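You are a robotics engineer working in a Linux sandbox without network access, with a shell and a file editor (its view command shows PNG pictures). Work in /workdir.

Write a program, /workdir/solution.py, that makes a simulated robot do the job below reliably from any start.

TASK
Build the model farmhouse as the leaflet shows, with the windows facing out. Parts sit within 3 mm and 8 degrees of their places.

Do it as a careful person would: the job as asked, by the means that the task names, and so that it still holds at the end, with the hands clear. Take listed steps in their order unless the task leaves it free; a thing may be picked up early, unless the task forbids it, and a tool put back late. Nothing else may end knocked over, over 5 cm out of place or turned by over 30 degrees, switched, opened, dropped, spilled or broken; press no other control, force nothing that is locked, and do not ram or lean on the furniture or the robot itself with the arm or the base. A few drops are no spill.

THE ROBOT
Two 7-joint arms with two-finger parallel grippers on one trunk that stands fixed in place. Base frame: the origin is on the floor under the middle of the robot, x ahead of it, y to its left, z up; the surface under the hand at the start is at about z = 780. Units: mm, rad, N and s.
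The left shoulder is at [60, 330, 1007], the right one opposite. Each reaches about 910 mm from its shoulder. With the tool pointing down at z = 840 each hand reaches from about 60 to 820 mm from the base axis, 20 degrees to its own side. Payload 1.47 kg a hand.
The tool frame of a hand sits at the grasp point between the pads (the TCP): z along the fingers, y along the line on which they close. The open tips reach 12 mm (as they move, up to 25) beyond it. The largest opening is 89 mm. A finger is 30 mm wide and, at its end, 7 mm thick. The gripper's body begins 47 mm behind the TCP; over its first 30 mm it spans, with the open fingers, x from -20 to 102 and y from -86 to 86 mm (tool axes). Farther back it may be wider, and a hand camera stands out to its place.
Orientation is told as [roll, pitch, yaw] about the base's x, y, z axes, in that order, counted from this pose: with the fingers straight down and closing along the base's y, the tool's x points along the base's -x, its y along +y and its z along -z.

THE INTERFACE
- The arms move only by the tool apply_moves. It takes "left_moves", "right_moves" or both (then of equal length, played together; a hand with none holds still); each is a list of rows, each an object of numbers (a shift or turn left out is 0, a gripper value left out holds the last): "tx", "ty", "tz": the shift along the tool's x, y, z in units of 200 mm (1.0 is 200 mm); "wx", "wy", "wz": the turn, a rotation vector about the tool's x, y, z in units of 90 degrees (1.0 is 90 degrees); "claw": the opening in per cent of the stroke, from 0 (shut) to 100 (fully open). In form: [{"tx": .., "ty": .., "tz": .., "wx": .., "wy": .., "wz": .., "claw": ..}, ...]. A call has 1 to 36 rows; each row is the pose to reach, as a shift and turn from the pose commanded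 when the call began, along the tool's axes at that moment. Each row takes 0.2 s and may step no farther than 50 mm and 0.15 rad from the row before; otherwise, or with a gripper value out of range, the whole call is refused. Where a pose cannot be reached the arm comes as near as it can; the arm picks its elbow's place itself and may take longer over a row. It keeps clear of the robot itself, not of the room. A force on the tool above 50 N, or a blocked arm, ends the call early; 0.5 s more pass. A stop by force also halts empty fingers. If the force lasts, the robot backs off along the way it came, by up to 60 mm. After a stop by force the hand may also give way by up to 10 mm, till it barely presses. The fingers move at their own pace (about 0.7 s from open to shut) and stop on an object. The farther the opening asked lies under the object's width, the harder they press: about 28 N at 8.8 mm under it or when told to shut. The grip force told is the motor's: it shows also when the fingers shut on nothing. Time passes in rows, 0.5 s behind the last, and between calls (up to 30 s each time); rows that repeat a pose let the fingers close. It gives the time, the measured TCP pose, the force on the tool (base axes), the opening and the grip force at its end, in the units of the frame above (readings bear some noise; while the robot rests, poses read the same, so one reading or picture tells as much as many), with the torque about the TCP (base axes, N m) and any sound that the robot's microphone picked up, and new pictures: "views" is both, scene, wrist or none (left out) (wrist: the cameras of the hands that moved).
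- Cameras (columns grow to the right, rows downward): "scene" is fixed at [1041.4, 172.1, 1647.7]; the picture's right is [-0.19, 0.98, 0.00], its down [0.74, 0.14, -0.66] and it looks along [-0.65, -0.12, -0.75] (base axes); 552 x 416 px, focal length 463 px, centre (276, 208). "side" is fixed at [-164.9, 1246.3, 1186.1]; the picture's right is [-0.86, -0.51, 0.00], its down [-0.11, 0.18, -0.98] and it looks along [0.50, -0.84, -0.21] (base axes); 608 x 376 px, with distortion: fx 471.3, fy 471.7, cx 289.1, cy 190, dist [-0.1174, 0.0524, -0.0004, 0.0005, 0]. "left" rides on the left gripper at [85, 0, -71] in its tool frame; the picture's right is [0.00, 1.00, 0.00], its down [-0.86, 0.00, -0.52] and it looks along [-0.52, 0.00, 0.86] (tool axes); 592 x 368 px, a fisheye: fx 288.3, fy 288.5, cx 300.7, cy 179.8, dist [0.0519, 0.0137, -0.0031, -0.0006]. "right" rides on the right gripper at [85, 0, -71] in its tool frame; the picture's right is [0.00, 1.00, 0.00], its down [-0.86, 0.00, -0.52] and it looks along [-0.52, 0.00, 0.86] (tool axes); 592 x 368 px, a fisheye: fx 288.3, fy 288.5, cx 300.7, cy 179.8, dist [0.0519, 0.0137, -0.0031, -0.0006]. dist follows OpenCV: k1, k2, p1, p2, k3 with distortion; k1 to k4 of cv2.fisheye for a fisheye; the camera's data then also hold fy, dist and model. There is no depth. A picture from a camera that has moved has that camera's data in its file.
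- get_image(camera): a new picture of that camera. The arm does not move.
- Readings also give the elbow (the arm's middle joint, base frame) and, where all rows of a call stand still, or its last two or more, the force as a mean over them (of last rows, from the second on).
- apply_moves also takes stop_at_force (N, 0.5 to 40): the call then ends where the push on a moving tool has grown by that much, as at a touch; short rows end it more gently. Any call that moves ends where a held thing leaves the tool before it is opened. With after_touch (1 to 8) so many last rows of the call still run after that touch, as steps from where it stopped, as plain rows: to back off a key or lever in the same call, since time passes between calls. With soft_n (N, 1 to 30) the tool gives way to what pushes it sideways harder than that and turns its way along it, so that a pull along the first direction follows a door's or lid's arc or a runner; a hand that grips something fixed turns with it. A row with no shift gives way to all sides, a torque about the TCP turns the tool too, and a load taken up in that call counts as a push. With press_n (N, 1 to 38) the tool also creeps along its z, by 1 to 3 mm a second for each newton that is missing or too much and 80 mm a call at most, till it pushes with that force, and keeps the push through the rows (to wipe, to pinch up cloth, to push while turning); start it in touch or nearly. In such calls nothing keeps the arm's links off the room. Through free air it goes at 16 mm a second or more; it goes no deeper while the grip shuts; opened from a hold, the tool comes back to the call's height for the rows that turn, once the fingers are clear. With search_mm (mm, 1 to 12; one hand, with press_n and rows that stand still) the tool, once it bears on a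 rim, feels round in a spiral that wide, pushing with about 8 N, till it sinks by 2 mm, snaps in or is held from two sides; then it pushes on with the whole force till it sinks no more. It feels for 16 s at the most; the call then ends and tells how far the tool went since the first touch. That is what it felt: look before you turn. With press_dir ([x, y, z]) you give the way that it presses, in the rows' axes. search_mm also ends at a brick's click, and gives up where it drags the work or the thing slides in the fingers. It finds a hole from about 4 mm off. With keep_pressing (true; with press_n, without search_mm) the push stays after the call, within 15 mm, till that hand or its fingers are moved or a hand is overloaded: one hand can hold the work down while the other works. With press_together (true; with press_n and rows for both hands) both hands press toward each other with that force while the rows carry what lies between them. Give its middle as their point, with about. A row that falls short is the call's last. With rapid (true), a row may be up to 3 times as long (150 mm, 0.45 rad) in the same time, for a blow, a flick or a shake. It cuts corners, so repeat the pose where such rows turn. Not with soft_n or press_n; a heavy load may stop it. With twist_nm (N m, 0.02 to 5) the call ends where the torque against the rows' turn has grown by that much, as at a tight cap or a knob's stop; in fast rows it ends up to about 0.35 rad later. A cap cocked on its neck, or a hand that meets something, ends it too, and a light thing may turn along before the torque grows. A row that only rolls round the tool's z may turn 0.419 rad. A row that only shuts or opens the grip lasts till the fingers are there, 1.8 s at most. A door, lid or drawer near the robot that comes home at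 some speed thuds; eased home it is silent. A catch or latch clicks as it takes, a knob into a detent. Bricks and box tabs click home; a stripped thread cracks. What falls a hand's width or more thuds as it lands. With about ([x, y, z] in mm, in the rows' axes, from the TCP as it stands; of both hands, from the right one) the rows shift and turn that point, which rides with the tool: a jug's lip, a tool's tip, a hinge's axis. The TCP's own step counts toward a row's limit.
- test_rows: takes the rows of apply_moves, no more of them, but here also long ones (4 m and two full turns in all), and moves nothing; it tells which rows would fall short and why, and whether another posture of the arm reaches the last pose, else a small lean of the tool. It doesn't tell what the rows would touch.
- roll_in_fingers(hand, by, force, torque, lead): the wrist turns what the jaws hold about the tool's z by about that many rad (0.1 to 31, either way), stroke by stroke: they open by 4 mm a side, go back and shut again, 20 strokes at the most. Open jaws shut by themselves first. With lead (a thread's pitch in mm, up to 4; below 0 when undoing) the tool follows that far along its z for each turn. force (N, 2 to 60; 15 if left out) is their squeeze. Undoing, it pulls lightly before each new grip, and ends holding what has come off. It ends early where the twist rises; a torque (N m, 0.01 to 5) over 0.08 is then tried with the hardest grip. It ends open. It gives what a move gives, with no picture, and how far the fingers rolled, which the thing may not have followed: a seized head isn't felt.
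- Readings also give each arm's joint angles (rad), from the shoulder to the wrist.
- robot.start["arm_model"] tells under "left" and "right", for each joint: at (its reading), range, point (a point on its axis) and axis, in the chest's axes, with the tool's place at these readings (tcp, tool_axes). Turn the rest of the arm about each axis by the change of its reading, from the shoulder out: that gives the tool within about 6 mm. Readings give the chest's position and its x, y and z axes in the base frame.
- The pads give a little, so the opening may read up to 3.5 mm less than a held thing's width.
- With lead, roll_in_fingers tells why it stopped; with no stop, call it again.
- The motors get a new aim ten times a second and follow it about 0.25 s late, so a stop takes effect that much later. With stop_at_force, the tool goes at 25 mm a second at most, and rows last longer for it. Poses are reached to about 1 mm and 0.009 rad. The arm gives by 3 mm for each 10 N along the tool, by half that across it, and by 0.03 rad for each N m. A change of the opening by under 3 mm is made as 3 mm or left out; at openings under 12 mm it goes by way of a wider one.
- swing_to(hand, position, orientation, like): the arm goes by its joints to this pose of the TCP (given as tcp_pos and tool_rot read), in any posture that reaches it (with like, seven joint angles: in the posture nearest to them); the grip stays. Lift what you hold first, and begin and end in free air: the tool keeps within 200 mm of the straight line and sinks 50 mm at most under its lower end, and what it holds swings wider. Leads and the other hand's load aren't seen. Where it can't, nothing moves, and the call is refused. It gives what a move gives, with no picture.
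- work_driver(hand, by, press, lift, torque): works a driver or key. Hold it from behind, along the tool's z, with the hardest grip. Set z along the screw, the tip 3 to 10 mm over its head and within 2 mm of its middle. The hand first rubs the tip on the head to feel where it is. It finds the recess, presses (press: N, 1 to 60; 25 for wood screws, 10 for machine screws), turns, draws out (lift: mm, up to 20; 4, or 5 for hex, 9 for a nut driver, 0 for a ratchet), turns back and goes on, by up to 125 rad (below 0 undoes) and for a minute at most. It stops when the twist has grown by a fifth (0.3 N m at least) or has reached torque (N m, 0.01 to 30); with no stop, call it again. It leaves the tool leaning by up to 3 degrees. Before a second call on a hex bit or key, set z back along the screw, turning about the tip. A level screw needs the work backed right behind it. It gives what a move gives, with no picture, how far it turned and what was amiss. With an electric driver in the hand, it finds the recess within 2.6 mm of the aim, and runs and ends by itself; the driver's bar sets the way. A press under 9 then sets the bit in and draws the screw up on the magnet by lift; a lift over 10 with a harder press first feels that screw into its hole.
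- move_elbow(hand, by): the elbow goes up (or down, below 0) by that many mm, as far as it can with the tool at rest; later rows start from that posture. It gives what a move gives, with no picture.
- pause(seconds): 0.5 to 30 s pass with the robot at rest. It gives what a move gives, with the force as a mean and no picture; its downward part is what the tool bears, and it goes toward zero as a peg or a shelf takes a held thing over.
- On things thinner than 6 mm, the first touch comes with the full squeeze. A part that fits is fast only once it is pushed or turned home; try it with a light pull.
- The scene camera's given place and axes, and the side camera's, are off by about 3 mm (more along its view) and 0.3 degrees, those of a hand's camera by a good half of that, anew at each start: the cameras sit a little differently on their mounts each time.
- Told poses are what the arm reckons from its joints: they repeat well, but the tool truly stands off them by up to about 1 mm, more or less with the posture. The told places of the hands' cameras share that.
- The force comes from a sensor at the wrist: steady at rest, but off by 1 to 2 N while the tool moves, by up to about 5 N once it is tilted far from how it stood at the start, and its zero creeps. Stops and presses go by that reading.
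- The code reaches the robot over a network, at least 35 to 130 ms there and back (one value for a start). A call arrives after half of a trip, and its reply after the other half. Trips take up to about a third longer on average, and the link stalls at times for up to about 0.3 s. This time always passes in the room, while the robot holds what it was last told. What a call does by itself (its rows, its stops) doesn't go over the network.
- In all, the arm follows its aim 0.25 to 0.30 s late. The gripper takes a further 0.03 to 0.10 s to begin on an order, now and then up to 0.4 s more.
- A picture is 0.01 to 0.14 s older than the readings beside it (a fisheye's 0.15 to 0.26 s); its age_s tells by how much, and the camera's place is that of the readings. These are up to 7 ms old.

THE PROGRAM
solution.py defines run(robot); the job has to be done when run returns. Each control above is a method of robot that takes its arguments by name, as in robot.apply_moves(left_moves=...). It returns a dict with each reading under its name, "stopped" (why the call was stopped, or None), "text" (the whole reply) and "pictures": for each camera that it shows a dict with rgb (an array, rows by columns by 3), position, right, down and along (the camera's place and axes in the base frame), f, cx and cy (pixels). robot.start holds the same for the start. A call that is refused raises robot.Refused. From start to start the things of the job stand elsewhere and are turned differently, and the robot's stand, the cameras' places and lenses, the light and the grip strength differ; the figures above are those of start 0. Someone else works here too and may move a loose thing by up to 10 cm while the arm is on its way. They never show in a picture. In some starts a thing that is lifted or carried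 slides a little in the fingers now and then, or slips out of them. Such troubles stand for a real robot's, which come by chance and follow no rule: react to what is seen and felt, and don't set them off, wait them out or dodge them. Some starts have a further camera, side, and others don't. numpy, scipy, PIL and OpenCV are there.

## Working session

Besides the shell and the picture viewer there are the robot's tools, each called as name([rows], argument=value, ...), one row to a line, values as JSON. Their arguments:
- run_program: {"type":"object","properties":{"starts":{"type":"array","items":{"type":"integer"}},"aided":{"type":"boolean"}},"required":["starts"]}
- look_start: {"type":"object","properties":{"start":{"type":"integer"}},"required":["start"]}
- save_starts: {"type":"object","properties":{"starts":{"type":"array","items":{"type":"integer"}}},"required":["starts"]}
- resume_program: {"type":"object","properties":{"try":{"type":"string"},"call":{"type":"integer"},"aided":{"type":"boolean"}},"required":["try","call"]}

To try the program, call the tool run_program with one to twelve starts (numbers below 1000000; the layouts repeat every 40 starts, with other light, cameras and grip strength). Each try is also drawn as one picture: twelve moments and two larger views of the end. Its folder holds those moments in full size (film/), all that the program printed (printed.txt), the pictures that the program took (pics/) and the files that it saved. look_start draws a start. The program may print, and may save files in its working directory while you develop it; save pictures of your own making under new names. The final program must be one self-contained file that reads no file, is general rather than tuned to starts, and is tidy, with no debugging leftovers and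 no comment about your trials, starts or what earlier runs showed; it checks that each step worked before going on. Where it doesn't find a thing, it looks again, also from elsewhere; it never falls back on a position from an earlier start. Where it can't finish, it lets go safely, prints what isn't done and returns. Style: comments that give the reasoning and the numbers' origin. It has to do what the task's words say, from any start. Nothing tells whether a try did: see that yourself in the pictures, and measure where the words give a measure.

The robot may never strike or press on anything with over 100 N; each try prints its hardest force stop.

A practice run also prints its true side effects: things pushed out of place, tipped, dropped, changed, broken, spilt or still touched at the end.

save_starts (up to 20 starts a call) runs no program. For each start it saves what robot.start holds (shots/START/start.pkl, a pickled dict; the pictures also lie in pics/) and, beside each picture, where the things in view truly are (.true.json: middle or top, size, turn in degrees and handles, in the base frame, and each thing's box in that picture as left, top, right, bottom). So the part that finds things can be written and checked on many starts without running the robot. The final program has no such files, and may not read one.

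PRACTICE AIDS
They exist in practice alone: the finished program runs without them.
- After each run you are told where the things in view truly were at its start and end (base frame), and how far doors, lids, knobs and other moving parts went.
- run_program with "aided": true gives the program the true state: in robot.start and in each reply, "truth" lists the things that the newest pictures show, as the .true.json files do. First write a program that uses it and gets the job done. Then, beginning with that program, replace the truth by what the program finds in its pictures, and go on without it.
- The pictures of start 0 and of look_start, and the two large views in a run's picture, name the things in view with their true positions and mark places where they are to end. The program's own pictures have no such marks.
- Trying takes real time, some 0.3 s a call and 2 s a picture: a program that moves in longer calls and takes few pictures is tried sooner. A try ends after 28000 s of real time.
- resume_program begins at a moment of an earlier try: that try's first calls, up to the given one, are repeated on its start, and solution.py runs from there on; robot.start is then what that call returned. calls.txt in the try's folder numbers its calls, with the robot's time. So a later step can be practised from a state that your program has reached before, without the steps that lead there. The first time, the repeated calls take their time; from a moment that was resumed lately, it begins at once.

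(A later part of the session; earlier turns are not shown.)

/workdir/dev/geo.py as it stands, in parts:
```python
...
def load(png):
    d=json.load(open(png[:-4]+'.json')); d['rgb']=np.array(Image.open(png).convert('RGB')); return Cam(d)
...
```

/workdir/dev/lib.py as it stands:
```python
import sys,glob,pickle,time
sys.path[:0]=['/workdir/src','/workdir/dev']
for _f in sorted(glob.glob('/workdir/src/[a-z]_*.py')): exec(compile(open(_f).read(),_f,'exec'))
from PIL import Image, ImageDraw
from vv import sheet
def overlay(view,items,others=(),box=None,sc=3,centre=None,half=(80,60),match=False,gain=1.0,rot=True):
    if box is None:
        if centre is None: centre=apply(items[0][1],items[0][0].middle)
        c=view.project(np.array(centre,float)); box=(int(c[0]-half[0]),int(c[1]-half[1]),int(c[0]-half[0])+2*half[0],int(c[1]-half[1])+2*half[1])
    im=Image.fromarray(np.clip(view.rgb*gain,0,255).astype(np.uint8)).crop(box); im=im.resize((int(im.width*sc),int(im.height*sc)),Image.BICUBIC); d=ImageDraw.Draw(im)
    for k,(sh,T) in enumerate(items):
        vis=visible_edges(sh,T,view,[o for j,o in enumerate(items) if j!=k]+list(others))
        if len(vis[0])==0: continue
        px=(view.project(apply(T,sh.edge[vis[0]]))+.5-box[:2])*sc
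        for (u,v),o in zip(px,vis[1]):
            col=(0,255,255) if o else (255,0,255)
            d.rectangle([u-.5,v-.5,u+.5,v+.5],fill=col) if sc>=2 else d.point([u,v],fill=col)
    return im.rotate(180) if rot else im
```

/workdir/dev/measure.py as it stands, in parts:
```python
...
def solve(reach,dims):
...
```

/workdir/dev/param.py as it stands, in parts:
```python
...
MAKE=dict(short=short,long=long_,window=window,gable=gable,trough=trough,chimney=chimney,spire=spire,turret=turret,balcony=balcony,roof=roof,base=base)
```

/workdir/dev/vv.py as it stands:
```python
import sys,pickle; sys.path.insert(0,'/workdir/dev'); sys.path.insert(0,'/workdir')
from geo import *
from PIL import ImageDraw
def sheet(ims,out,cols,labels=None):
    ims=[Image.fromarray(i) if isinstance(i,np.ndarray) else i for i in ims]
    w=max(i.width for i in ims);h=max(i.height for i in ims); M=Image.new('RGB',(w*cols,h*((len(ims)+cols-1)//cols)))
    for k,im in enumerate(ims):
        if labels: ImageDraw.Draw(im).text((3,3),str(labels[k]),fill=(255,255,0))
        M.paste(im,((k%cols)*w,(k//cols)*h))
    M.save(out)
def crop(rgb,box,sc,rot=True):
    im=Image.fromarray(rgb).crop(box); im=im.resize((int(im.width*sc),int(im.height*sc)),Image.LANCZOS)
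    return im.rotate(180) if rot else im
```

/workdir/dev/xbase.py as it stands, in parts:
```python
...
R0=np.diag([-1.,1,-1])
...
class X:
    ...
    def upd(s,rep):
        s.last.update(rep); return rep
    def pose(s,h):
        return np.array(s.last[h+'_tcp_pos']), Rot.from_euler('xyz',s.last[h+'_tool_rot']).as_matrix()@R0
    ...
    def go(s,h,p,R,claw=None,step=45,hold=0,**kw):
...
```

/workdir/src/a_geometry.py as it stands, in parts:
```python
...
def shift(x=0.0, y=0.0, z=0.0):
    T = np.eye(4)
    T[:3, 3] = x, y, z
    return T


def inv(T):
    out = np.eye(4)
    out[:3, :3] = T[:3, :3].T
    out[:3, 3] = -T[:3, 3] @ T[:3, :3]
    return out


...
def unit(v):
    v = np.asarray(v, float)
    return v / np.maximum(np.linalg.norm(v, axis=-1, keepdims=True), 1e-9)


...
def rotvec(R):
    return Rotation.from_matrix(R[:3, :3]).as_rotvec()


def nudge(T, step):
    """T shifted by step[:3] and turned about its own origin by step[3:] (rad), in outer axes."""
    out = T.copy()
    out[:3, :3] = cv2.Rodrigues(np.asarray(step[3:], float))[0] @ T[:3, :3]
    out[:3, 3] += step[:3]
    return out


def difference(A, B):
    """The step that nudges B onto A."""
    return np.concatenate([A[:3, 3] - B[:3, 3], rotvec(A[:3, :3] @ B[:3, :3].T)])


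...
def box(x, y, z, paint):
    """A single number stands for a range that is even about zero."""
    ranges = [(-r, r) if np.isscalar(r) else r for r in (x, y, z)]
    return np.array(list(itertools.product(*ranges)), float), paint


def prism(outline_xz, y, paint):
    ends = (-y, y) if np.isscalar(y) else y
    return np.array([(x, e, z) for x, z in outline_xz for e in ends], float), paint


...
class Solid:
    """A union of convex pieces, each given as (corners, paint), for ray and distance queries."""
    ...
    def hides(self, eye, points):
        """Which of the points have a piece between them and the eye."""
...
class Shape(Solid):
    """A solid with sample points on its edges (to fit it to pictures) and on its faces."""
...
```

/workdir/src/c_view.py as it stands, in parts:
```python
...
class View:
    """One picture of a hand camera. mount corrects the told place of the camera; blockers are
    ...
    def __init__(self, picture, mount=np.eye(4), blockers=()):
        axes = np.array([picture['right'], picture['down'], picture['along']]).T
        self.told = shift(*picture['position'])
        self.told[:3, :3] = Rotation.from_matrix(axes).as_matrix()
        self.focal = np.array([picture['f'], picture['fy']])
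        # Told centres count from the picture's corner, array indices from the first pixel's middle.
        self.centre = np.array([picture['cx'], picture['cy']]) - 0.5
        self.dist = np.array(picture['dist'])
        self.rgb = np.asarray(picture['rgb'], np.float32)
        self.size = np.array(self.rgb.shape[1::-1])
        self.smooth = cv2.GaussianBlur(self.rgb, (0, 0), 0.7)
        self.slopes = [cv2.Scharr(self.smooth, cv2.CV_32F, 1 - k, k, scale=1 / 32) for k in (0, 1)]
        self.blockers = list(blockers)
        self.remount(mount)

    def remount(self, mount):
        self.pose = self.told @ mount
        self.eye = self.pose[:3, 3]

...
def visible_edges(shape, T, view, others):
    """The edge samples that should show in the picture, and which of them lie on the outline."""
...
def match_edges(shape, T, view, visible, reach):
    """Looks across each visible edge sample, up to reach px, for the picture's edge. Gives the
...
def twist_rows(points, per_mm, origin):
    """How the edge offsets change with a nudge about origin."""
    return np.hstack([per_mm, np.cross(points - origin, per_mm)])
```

View /workdir/pics/m1.png

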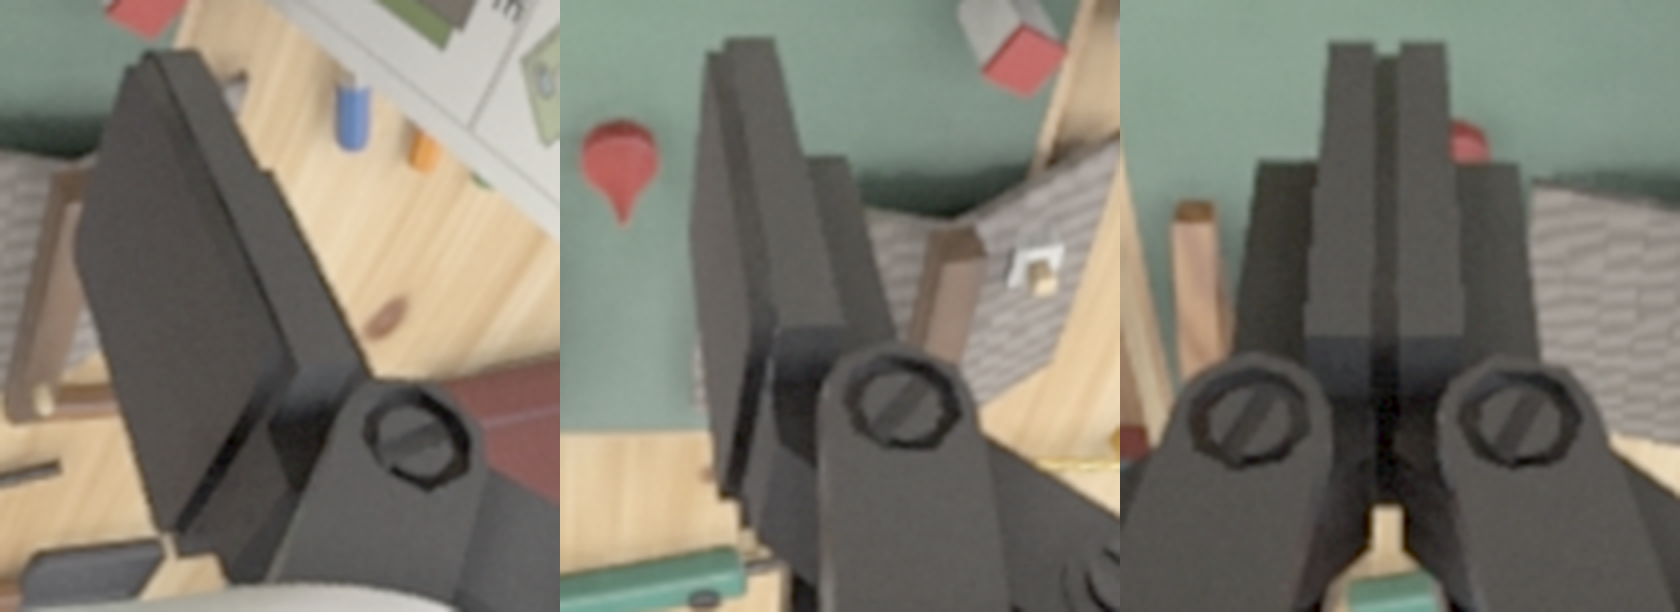

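```bash
cd /workdir; python3 - <<'E'
import sys; sys.path.insert(0,'dev')
from lib import *
def TT(pr): T=shift(*pr[0]);T[:3,:3]=pr[1]; return T
for f,n in (('005',0),('006',1)):
    L=pickle.load(open(f'runs/{f}_start0/views.pkl','rb'))
    for h in('left','right'):
        D=[]
        for i,p in enumerate(L):
            if p.get('hand','left' if i<13 else 'right')!=h: continue
            M=inv(TT(p['tcp']))@View(p).told; D.append([*M[:3,3],*np.degrees(rotvec(M))])
        D=np.array(D); print(f,h,D.mean(0).round(2),D.std(0).round(2),np.abs(D-D.mean(0)).max(0).round(2))
print([round(p['age_s'],2) for p in L])
E
```

```text
005 left [ 85.26   0.25 -70.89 -24.34 -24.39  87.58] [0.3  0.34 0.29 0.06 0.06 0.05] [0.54 0.57 0.56 0.16 0.12 0.09]
005 right [ 85.25  -0.33 -70.56 -24.39 -24.44  87.55] [0.33 0.3  0.28 0.07 0.05 0.05] [0.61 0.66 0.48 0.14 0.13 0.11]
006 left [ 84.78  -0.41 -70.88 -24.44 -24.43  87.55] [0.16 0.14 0.31 0.03 0.03 0.02] [0.35 0.25 0.5  0.07 0.06 0.03]
006 right [ 85.27  -0.37 -70.55 -24.37 -24.45  87.55] [0.28 0.26 0.24 0.06 0.05 0.03] [0.57 0.41 0.78 0.13 0.09 0.06]
[0.23, 0.23, 0.19, 0.24, 0.2, 0.23, 0.17, 0.22, 0.24, 0.23, 0.2, 0.17, 0.19, 0.22, 0.24, 0.2, 0.18, 0.17, 0.24, 0.25, 0.19, 0.19, 0.19, 0.24, 0.23, 0.17, 0.18, 0.18, 0.25, 0.25]
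```

```bash
cd /workdir; cat > solution.py <<'E'
import sys; sys.path.insert(0,'/workdir/dev')
from xbase import *
def run(robot):
    x=X(robot); log=[]; h='right'
    x.go('left',[330,420,1100],R0)
    x.go(h,[440,55,960],R0); x.go(h,[440,55,890],R0,hold=2)
    cmd=np.zeros(3)
    steps=[(0,0,0),(0,0,0),(.3,0,0),(.3,0,0),(.3,0,0),(-.5,0,0),(-.5,0,0),(0,.5,0),(0,.5,0),(0,-1,0),(0,0,1),(0,0,1),(0,0,-2),(0,0,-20),(0,0,20),(0,0,-20),(0,0,10),(0,0,10),(20,0,0),(-20,0,0),(0,30,0),(0,-30,0),(0,0,-45),(0,0,45),(0,0,0)]
    for s in steps:
        cmd+=s; row=dict(tx=s[0]/200,ty=s[1]/200,tz=s[2]/200)
        t=time.time(); rep=x.upd(robot.apply_moves(right_moves=[row]*2,views='wrist')); t=time.time()-t
        pic=rep['pictures'][h]; pic['tcp']=x.pose(h); pic['cmd']=cmd.copy(); pic['q']=rep['right_joint angles']; pic['t']=t; log.append(pic)
    pickle.dump(log,open('views.pkl','wb'))
    for rows in ([dict(tz=-.1)]*1,[dict(tz=-.1*k/10) for k in range(30)]):
        t=time.time(); rep=robot.apply_moves(right_moves=rows); print(len(rows),time.time()-t)
    t=time.time(); print(robot.test_rows(right_moves=[dict(tz=.1),dict(wz=1.,ty=-.5),dict(wz=2.,ty=-.5),dict(wz=3.,ty=-.5),dict(wz=4.,ty=-.5)])['text'],time.time()-t)
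    t=time.time(); print(robot.test_rows(right_moves=[dict(tz=.1),dict(wz=-.5,ty=-.5),dict(wz=-1.,ty=-.5),dict(wz=-1.5,ty=-.5)])['text'],time.time()-t)
    t=time.time(); print(robot.test_rows(right_moves=[dict(tz=.1),dict(tx=.5,ty=1.7,tz=-.3)])['text'],time.time()-t)
E
```

```text
(no output)
```

run_program(starts=[0])

```text
start 0: the program ran to its end; ended at 39 s after 33 calls; force stops 0; side effects: none; picture: runs/007_start0/film.png
truly, at the start (base frame, mm): farmhouse base middle [447.0, 55.0, 817.0], turned -90.0 degrees; model balcony middle [387.0, -96.0, 800.0], turned 119.0 degrees; model water trough middle [317.0, 23.0, 798.0], turned 38.0 degrees; long beam middle [369.0, 487.0, 798.0], turned 4.0 degrees; long beam middle [357.0, 448.0, 798.0], turned 0.0 degrees; short beam middle [358.0, 325.0, 798.0], turned 0.0 degrees; short beam middle [358.0, 284.0, 798.0], turned 0.0 degrees; window beam middle [467.0, 440.0, 798.0], turned -90.0 degrees; window beam middle [467.0, 275.0, 798.0], turned -90.0 degrees; short beam middle [358.0, 243.0, 798.0], turned 0.0 degrees; short beam middle [358.0, 202.0, 798.0], turned 0.0 degrees; long beam middle [357.0, 407.0, 798.0], turned 0.0 degrees; long beam middle [358.0, 366.0, 798.0], turned 0.0 degrees; short beam middle [555.0, 484.0, 798.0], turned -164.0 degrees; short beam middle [548.0, 309.0, 798.0], turned -66.0 degrees; model gable middle [313.0, -321.0, 809.0], turned -90.0 degrees
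truly, at the end (base frame, mm): farmhouse base middle [447.0, 55.0, 817.0], turned -90.0 degrees; model balcony middle [387.0, -96.0, 800.0], turned 119.0 degrees; model water trough middle [317.0, 23.0, 798.0], turned 38.0 degrees; long beam middle [369.0, 487.0, 798.0], turned 4.0 degrees; long beam middle [357.0, 448.0, 798.0], turned 0.0 degrees; short beam middle [358.0, 325.0, 798.0], turned 0.0 degrees; short beam middle [358.0, 284.0, 798.0], turned 0.0 degrees; window beam middle [467.0, 440.0, 798.0], turned -90.0 degrees; window beam middle [467.0, 275.0, 798.0], turned -90.0 degrees; short beam middle [358.0, 243.0, 798.0], turned 0.0 degrees; short beam middle [358.0, 202.0, 798.0], turned 0.0 degrees; long beam middle [357.0, 407.0, 798.0], turned 0.0 degrees; long beam middle [358.0, 366.0, 798.0], turned 0.0 degrees; short beam middle [555.0, 484.0, 798.0], turned -164.0 degrees; short beam middle [548.0, 309.0, 798.0], turned -66.0 degrees; model gable middle [313.0, -321.0, 809.0], turned -90.0 degrees
1 0.6627151966094971
30 4.442699670791626
every row is in reach 1.0226728916168213
right hand would fall short: row 3, 4 (row 3: joint 7 at its end (1 is at the shoulder); short by 0.0 mm and 0.122 rad; another posture of the arm reaches the last pose) 0.26195430755615234
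right hand would fall short: row 2 (row 2: the arm is stretched; short by 131.0 mm and 0.0 rad; no clear posture reaches the last pose from here) 0.29198527336120605
```

```bash
cd /workdir; python3 - <<'E'
import sys; sys.path.insert(0,'dev')
from lib import *
from param import MAKE
p,objs,mount,voff=pickle.load(open('dev/meas.pkl','rb'))
def TT(pr): T=shift(*pr[0]);T[:3,:3]=pr[1]; return T
L=pickle.load(open(sorted(glob.glob('runs/*/views.pkl'))[-1],'rb')); sh=Shape(MAKE['base'](p))
fingers=Solid([box(17,(s*43,s*62),(-30,14),'k') for s in(-1,1)]+[box(20,(s*43,s*90),(-70,-20),'k') for s in(-1,1)])
out=[]
for q in L:
    v=View(q,mount[1],[(fingers,TT(q['tcp']))]); T=objs[5][1].copy()
    for reach in(4,2,2,2):
        P,pm,r,w=match_edges(sh,T,v,visible_edges(sh,T,v,[]),reach); w=w/(1+(r/(.35*reach))**2)
        J=pm; T=nudge(T,[*np.linalg.solve(J.T@(J*w[:,None]),J.T@(w*r)),0,0,0])
    c=q['cmd']*[-1,1,-1]
    true=v.eye-(T[:3,3]-objs[5][1][:3,3])
    out.append([*(q['tcp'][0]-c),*(v.eye-c),*(true-c)])
out=np.array(out); np.set_printoptions(suppress=True,linewidth=150)
for q,o in zip(L,out-out.mean(0)): print(q['cmd'].round(1),'tcp',o[:3].round(2),'cam',o[3:6].round(2),'vis',o[6:].round(2),round(q['t'],1))
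E
```

```text
[0. 0. 0.] tcp [0.12 0.04 0.08] cam [0.3  0.09 0.04] vis [ 0.15  0.07 -0.07] 1.8
[0. 0. 0.] tcp [0.12 0.04 0.08] cam [ 0.3   0.09 -0.06] vis [ 0.15  0.07 -0.11] 1.5
[0.3 0.  0. ] tcp [0.42 0.04 0.08] cam [ 0.6   0.09 -0.06] vis [ 0.45  0.07 -0.1 ] 1.5
[0.6 0.  0. ] tcp [-0.18 -0.16 -0.12] cam [-0.4  -0.01 -0.06] vis [-0.28 -0.12 -0.08] 1.4
[0.9 0.  0. ] tcp [ 0.12 -0.16 -0.12] cam [-0.1  -0.01 -0.16] vis [ 0.07 -0.1  -0.12] 1.4
[0.4 0.  0. ] tcp [-0.38 -0.16 -0.12] cam [-0.6  -0.01 -0.16] vis [-0.43 -0.1  -0.12] 1.5
[-0.1  0.   0. ] tcp [ 0.12  0.04 -0.22] cam [0.1  0.09 0.04] vis [ 0.13  0.09 -0.07] 1.5
[-0.1  0.5  0. ] tcp [ 0.12 -0.46 -0.22] cam [ 0.   -0.41  0.04] vis [ 0.08 -0.41 -0.03] 1.4
[-0.1  1.   0. ] tcp [-0.08  0.14  0.08] cam [-0.3  -0.01 -0.26] vis [-0.16  0.11 -0.05] 1.6
[-0.1  0.   0. ] tcp [ 0.32  0.24 -0.02] cam [ 0.   -0.01 -0.16] vis [ 0.03  0.05 -0.06] 1.7
[-0.1  0.   1. ] tcp [ 0.02  0.04 -0.32] cam [-0.1  -0.01 -0.06] vis [-0.03  0.11 -0.19] 1.4
[-0.1  0.   2. ] tcp [-0.18  0.14 -0.32] cam [ 0.    0.09 -0.16] vis [-0.02  0.06 -0.22] 1.4
[-0.1  0.   0. ] tcp [-0.38  0.24 -0.12] cam [0.1  0.19 0.04] vis [-0.07  0.09  0.05] 1.4
[ -0.1   0.  -20. ] tcp [ 0.32 -0.06  0.28] cam [ 0.2  -0.21  0.44] vis [ 0.37 -0.18  0.46] 1.4
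[-0.1  0.   0. ] tcp [-0.78  0.44 -0.52] cam [-0.6   0.19 -0.76] vis [-0.76  0.26 -0.46] 1.5
[ -0.1   0.  -20. ] tcp [ 0.02 -0.46  0.18] cam [ 0.   -0.51 -0.06] vis [ 0.18 -0.42  0.06] 1.4
[ -0.1   0.  -10. ] tcp [0.12 0.34 0.28] cam [0.1  0.09 0.44] vis [0.18 0.36 0.24] 1.4
[-0.1  0.   0. ] tcp [-0.38 -0.06  0.18] cam [-0.2  -0.31  0.04] vis [-0.51  0.11  0.14] 1.3
[19.9  0.   0. ] tcp [ 0.02  0.04 -0.02] cam [0.   0.09 0.14] vis [ 0.16 -0.18 -0.1 ] 1.3
[-0.1  0.   0. ] tcp [ 0.12 -0.06 -0.02] cam [ 0.3  -0.31 -0.06] vis [-0.01 -0.18 -0.23] 1.4
[-0.1 30.   0. ] tcp [-0.08  0.14 -0.12] cam [-0.1   0.29  0.14] vis [ 0.61 -0.62  0.05] 1.4
[-0.1  0.   0. ] tcp [ 0.32 -0.56 -0.22] cam [ 0.2  -0.51 -0.26] vis [-0.38 -0.19 -0.12] 1.3
[ -0.1   0.  -45. ] tcp [0.42 0.44 0.78] cam [0.2  0.59 0.54] vis [0.59 0.01 0.12] 1.4
[-0.1  0.   0. ] tcp [-0.18 -0.06  0.08] cam [-0.1   0.19  0.04] vis [-0.31  0.88  0.78] 1.4
[-0.1  0.   0. ] tcp [-0.08 -0.06  0.28] cam [0.   0.19 0.34] vis [-0.2   0.15  0.24] 1.3
```

```bash
cd /workdir
cat > dev/fingerfit.py <<'E'
import sys; sys.path.insert(0,'/workdir/dev')
from lib import *
def tipz(g): return 12+np.sqrt(55**2-(35.465-(88.7-g)/2)**2)-42.04
def rounded(w,z0,z1,c):
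    k=c*.293
    return [(s*x,z) for s in(-1,1) for x,z in [(w,z0+c),(w-c,z0),(w,z1-c),(w-k,z1-k),(w-c,z1)]]
def fingers(p,g):
    h,t=g/2,tipz(g); out=[]
    for s in(-1,1):
        out+=[prism(rounded(p['pw'],t-p['p0'],t-p['p1'],p['pc']),(s*(h+p['y0']),s*(h+p['y1'])),'black'),
              prism(rounded(p['w'],t-p['z0'],t-p['z1'],p['c']),(s*(h+p['y1']),s*(h+p['y2'])),'black'),
              prism(rounded(p['rw'],t-45,t-p['r1'],p['rc']),(s*(h+p['y2']),s*(h+p['y3'])),'black')]
    return out
def knuckles(g):
    h,t=g/2,tipz(g)
    return Solid([(np.array([(x,s*y,z) for x in(-15,15) for y,z in[(h,t-40),(h+5,t-34),(h+17,t-34),(h+50,t-66),(h+44,t-86),(12,-70),(12,-60)]]),'k') for s in(-1,1)])
P0=dict(pw=13.5,p0=37,p1=1.5,pc=3,y0=0,y1=1.2,y2=6.5,y3=12.5,w=15,z0=38.5,z1=0,c=3,rw=8,r1=9,rc=4)
def TT(pr): T=shift(*pr[0]);T[:3,:3]=pr[1]; return T
M0=shift(85,0,-71); a=np.radians(31.15); M0[:3,:3]=np.array([[0,1,0],[-np.cos(a),0,-np.sin(a)],[-np.sin(a),0,np.cos(a)]]).T
items=[];Ms=[]
for s in range(30):
    st=pickle.load(open(f'/workdir/shots/{s}/start.pkl','rb'))
    for h in('left','right'):
        T=shift(*st[h+'_tcp_pos']); T[:3,:3]=Rotation.from_euler('xyz',st[h+'_tool_rot']).as_matrix()@np.diag([-1,1,-1.])
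        v=View(st['pictures'][h]); Ms.append(difference(inv(T)@v.told,M0)); items.append([v,st[h+'_finger_gap'],2*s+(h=='right')])
print('told-M0',np.mean(Ms,0).round(4),np.std(Ms,0).round(4))
L=pickle.load(open('/workdir/runs/006_start0/views.pkl','rb'))
for i in(2,4,10,15,20,25): items.append([View(L[i]),L[i]['all']['right'][1],1])
mount=[np.eye(4) for _ in range(60)]; p=dict(P0); keys=list(p); nk=len(keys)
for reach,dims in[(7,.05),(5,.2),(4,.5),(3,1),(2,1),(2,1),(1.5,1),(1.5,1)]:
    n=nk+360; H=np.zeros((n,n)); g=np.zeros(n); rs=[]; cache={}
    for v,gap,m in items:
        gap=round(gap,1)
        if gap not in cache:
            sh=Shape(fingers(p,gap),1.5); cache[gap]=sh,np.array([np.vstack([c for c,_ in fingers({**p,q:p[q]+.1},gap)])-sh.corners for q in keys])*10,knuckles(gap)
        sh,dC,kn=cache[gap]; v.told=M0; v.remount(mount[m]); I=np.eye(4)
        idx,o,sl=visible_edges(sh,I,v,[(kn,I)]); far=sh.edge[idx]+.6*sh.edge_out[idx]; far=far+unit(far-v.eye)*60
        k=o&~sh.hides(v.eye,far)&~kn.hides(v.eye,far); vis=idx[k],o[k],sl[k]*False
        P,pm,r,w=match_edges(sh,I,v,vis,reach); w=w/(1+(r/(0.35*reach))**2)/0.5**2*(1 if gap>80 else 5)
        J=np.zeros((len(P),n)); e=sh.edge_ends[vis[0]]; s=sh.edge_share[vis[0]][None,:,None]
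        J[:,:nk]=np.einsum('qik,ik->iq',dC[:,e[:,0]]*(1-s)+dC[:,e[:,1]]*s,pm)
        tw=-twist_rows(P,pm,v.eye); R=M0[:3,:3]; c=nk+6*m; J[:,c:c+3]=tw[:,:3]@R; J[:,c+3:c+6]=tw[:,3:]@R
        H+=J.T@(J*w[:,None]); g+=J.T@(w*r); rs.append((w@r**2,w.sum()))
    pri=np.concatenate([np.full(nk,1/dims**2),np.tile([1,1,1]+[1/.002**2]*3,60)]); cur=np.concatenate([[p[q]-P0[q] for q in keys]]+[difference(m,np.eye(4)) for m in mount])
    x=np.linalg.solve(H+np.diag(pri),g-pri*cur); p={q:p[q]+x[j] for j,q in enumerate(keys)}
    mount=[nudge(m,x[nk+6*j:][:6]) for j,m in enumerate(mount)]; rs=np.sum(rs,0); print(reach,np.sqrt(rs[0]/rs[1]).round(3),rs[1].round())
print({k:round(float(v),2) for k,v in p.items()})
D=np.array([difference(m,np.eye(4)) for m in mount])*[1,1,1,57.3,57.3,57.3]; print(D.mean(0).round(2),D.std(0).round(2),D[:2].round(2),sep='\n')
ims=[]
for j in(1,14,61,64):
    v,gap,m=items[j]; v.remount(mount[m]); v.rgb=255*(v.rgb/255)**.6; ims.append(overlay(v,[(Shape(fingers(p,gap),1.5),np.eye(4))],[(knuckles(gap),np.eye(4))],box=(390,210,500,355) if gap>80 else (305,200,415,345),sc=4,rot=False))
sheet(ims,'/workdir/pics/m1.png',4)
E
python3 dev/fingerfit.py
```

```text
told-M0 [1.010e-01 3.500e-03 2.087e-01 2.000e-04 4.000e-04 1.000e-04] [0.4225 0.4889 0.2769 0.001  0.001  0.0008]
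7 2.018 29106.0
5 0.711 50975.0
4 0.384 56909.0
3 0.322 58431.0
2 0.277 58971.0
2 0.247 59974.0
1.5 0.226 35425.0
1.5 0.219 35731.0
{'pw': 14.73, 'p0': 38.74, 'p1': 1.5, 'pc': 1.26, 'y0': 0.0, 'y1': 0.17, 'y2': 6.88, 'y3': 13.91, 'w': 15.4, 'z0': 38.79, 'z1': 1.26, 'c': 2.47, 'rw': 7.23, 'r1': 9.83, 'rc': 3.2}
[-0.1   0.44  0.35  0.02  0.    0.  ]
[1.04 0.97 1.73 0.03 0.04 0.08]
[[ 1.09 -0.79 -0.32  0.04  0.05  0.03]
 [ 0.91 -0.39 -0.77 -0.01 -0.08  0.02]]
```

View /workdir/pics/m1.png

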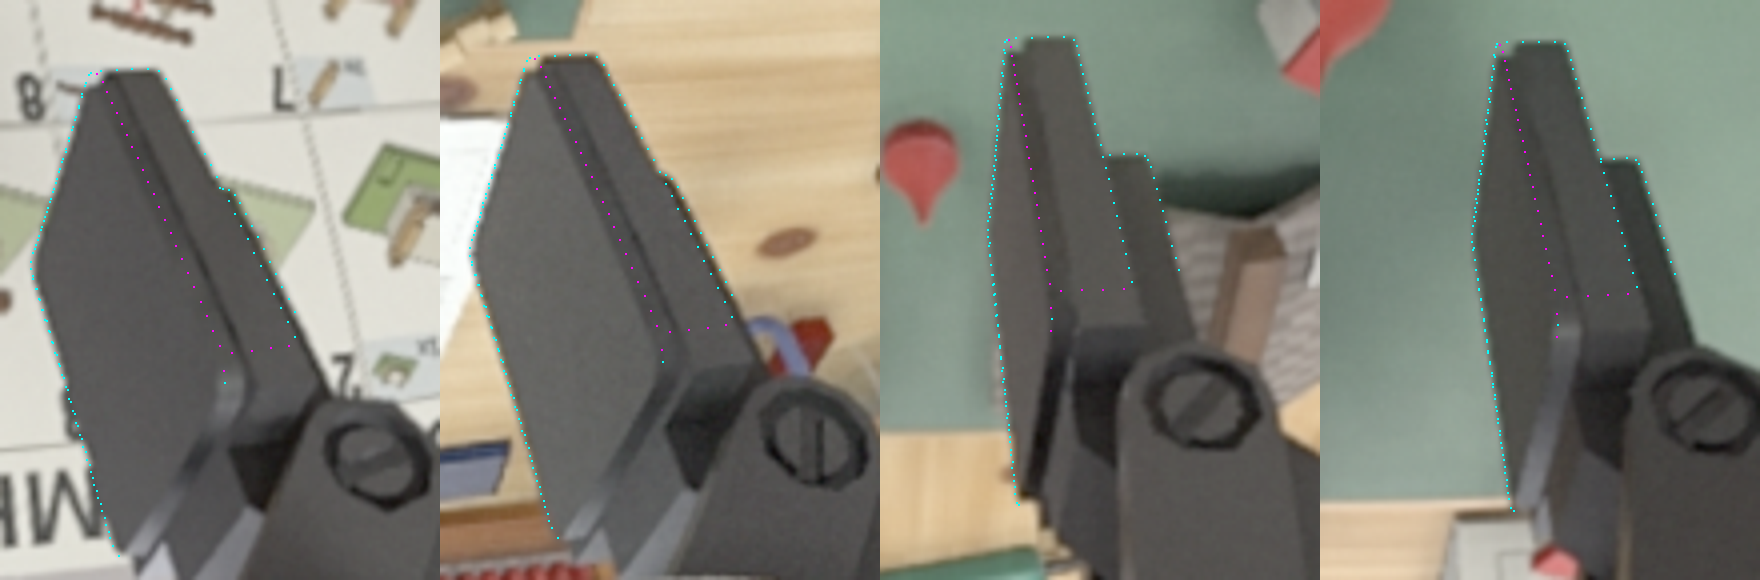

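```bash
cd /workdir; python3 - <<'E'
s=open('src/c_view.py').read()
s=s.replace("""        # Told centres count from the picture's corner, array indices from the first pixel's middle.
        self.centre = np.array([picture['cx'], picture['cy']]) - 0.5
""","""        self.centre = np.array([picture['cx'], picture['cy']])
""")
open('src/c_view.py','w').write(s)
s=open('dev/fingerfit.py').read()
s=s.replace("P0=dict(pw=13.5,p0=37,p1=1.5,pc=3,y0=0,y1=1.2,y2=6.5,y3=12.5,w=15,z0=38.5,z1=0,c=3,rw=8,r1=9,rc=4)","P0=dict(pw=14.7,p0=38.5,p1=1.5,pc=3,y0=0,y1=2,y2=7,y3=14,w=16,z0=40,z1=0.5,c=4,rw=7.3,r1=9.5,rc=3.5)")
s=s.replace("[(7,.05),(5,.2),(4,.5),(3,1),(2,1),(2,1),(1.5,1),(1.5,1)]","[(7,.005),(5,.005),(4,.01),(3,.05),(2,.3),(2,1),(1.5,1),(1.5,1),(1.5,1)]").replace("np.tile([1,1,1]+","np.tile([1,1,.35]+")
open('dev/fingerfit.py','w').write(s)
E
python3 dev/fingerfit.py | tail -6; python3 dev/measure.py | tail -19 | head -5
python3 - <<'E'
import sys; sys.path.insert(0,'dev')
from lib import *
from param import MAKE
from geo import Cam
L=pickle.load(open('runs/006_start0/views.pkl','rb'))
p,objs,mount,voff=pickle.load(open('dev/meas.pkl','rb'))
def TT(pr): T=shift(*pr[0]);T[:3,:3]=pr[1]; return T
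def fit(sh,T,v,others=[]):
    for reach in(10,8,5,4,2,2,2):
        P,pm,r,w=match_edges(sh,T,v,visible_edges(sh,T,v,others),reach); w=w/(1+(r/(.35*reach))**2)
        J=twist_rows(P,pm,T[:3,3]); T=nudge(T,np.linalg.solve(J.T@(J*w[:,None])+np.diag([1,1,1,3000,3000,3000]),J.T@(w*r)))
    return T
sh=Shape(MAKE['roof'](p)); G=inv(TT(L[26]['tcp']))@objs[13][1]
v=View(L[28],mount[0]); T=fit(sh,TT(L[28]['all']['right'][0])@G,v); print(difference(inv(TT(L[28]['all']['right'][0]))@T,G).round(3))
ims=[]
for blk in [box(10,28,(16,27),'pine'),box(8,28,(18,27),'pine')]:
    ims.append(overlay(v,[(Shape(MAKE['roof'](p)+[blk]),T)],sc=3,half=(130,95),gain=1.5))
sheet(ims,'pics/m1.png',2)
E
```

```text
1.5 0.25 37035.0
{'pw': 14.69, 'p0': 39.25, 'p1': 1.07, 'pc': 2.82, 'y0': 0.16, 'y1': 1.71, 'y2': 6.88, 'y3': 13.95, 'w': 16.24, 'z0': 40.82, 'z1': 0.16, 'c': 4.05, 'rw': 7.87, 'r1': 9.56, 'rc': 3.2}
[ 0.13 -0.02  0.02  0.05  0.02  0.01]
[1.07 0.95 1.68 0.03 0.05 0.08]
[[ 1.45 -1.24 -0.53  0.07 -0.    0.05]
 [ 0.93 -0.75 -1.09  0.07  0.    0.  ]]
2 2 0.32 35286.0
{'bw': 6.7, 'bh': 8.3, 'core': 4.0, 'sL': 53.5, 's0': 27.9, 's1': 43.8, 'lL': 63.4, 'l0': 37.9, 'l1': 53.9, 'wx': 19.1, 'ww': 4.9, 'wz0': -6.5, 'wz1': 5.6, 'gL': 63.7, 'gn': 4.7, 'ge': 11.4, 'ga': 39.8, 'gw': 6.9, 'tx': 8.5, 'ty': 22.3, 'tz': 17.7, 'twx': 5.9, 'twy': 18.9, 'cb': 8.9, 'cc': 9.7, 'cz0': 29.0, 'cz1': 32.4, 'pr': 12.4, 'pz0': 9.1, 'pr1': 5.1, 'pz1': 20.8, 'pr2': 1.0, 'pz2': 34.7, 'ur': 10.0, 'uz0': 11.5, 'ur1': 9.0, 'uz1': 28.6, 'uz2': 32.6, 'up': 2.6, 'uz3': 41.3, 'ax': 35.4, 'ay0': -10.7, 'ay1': 10.7, 'af': 3.7, 'ah': 21.5, 'at': 3.5, 'at2': 3.6, 'ahr': 3.4, 'ahx': 19.8, 'ahy': 1.0, 'rz0': 30.6, 'rz1': 35.8, 'rx1': 77.9, 're1': 1.7, 'rx0': 75.5, 're0': -2.9, 'ry': 65.8, 'rw': 7.7, 'ryr': 65.6, 'rb': 32.0, 'rt':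 47.2, 'rp': 2.6, 'rpz': 57.2, 'rpy': -39.9, 'rcx': 37.9, 'rcy': 34.0, 'rs': 8.9, 'rsz': 27.5, 'rq': 3.8, 'rqz': 37.4, 'bx0': -97.7, 'bx1': 97.6, 'by0': -87.9, 'by1': 59.5, 'bt': 11.5, 'hx': 52.6, 'hy': 42.8, 'hz': 47.3, 'sx': 45.9, 'sz': 47.7, 'ex': 33.8, 'ey': -69.8, 'ez0': 42.9, 'ez1': 47.5, 'epr': 2.0, 'epz': 55.5, 'epx': 20.0, 'epy': -56.9, 'qx0': 69.9, 'qx1': 89.4, 'qy0': -75.8, 'qy1': -28.5}
[ 1.54 -1.18 -0.29  0.07  0.02  0.18]
[ 1.34 -0.58 -0.84 -0.   -0.07  0.07]
[0.33015498 0.33572892 0.38437622] 1.5233063322915825
[ 0.556 -1.734  3.083  0.034 -0.029  0.02 ]
```

View /workdir/pics/m1.png

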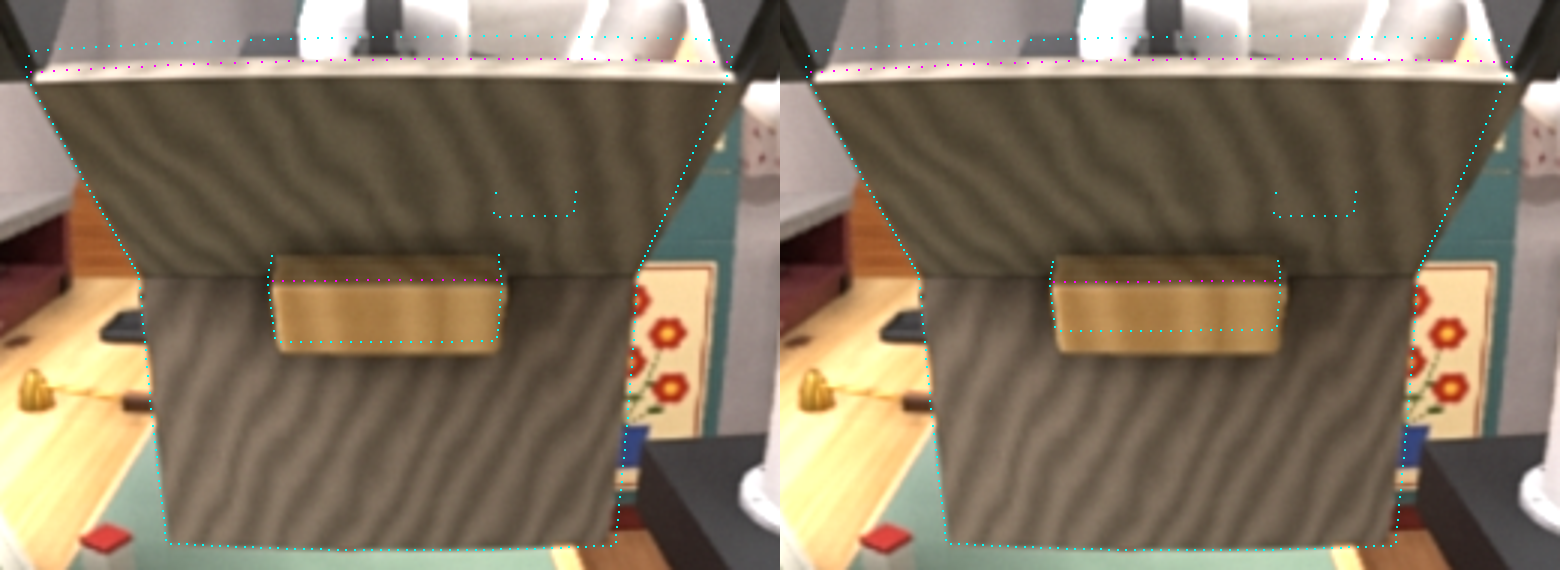

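```bash
cd /workdir; ls . src dev runs; wc -l src/* dev/*.py
```

```text
.:
dev
lst.py
mont.py
pics
runs
shots
solution.py
src
start0
stats.py

dev:
__pycache__
fingerfit.py
geo.py
lib.py
meas.pkl
measure.py
param.py
vv.py
xbase.py

runs:
002_start1
004_start0
005_start0
006_start0
007_start0

src:
a_geometry.py
c_view.py
  184 src/a_geometry.py
  100 src/c_view.py
   52 dev/fingerfit.py
   45 dev/geo.py
   18 dev/lib.py
   64 dev/measure.py
   41 dev/param.py
   13 dev/vv.py
   40 dev/xbase.py
  557 total
```

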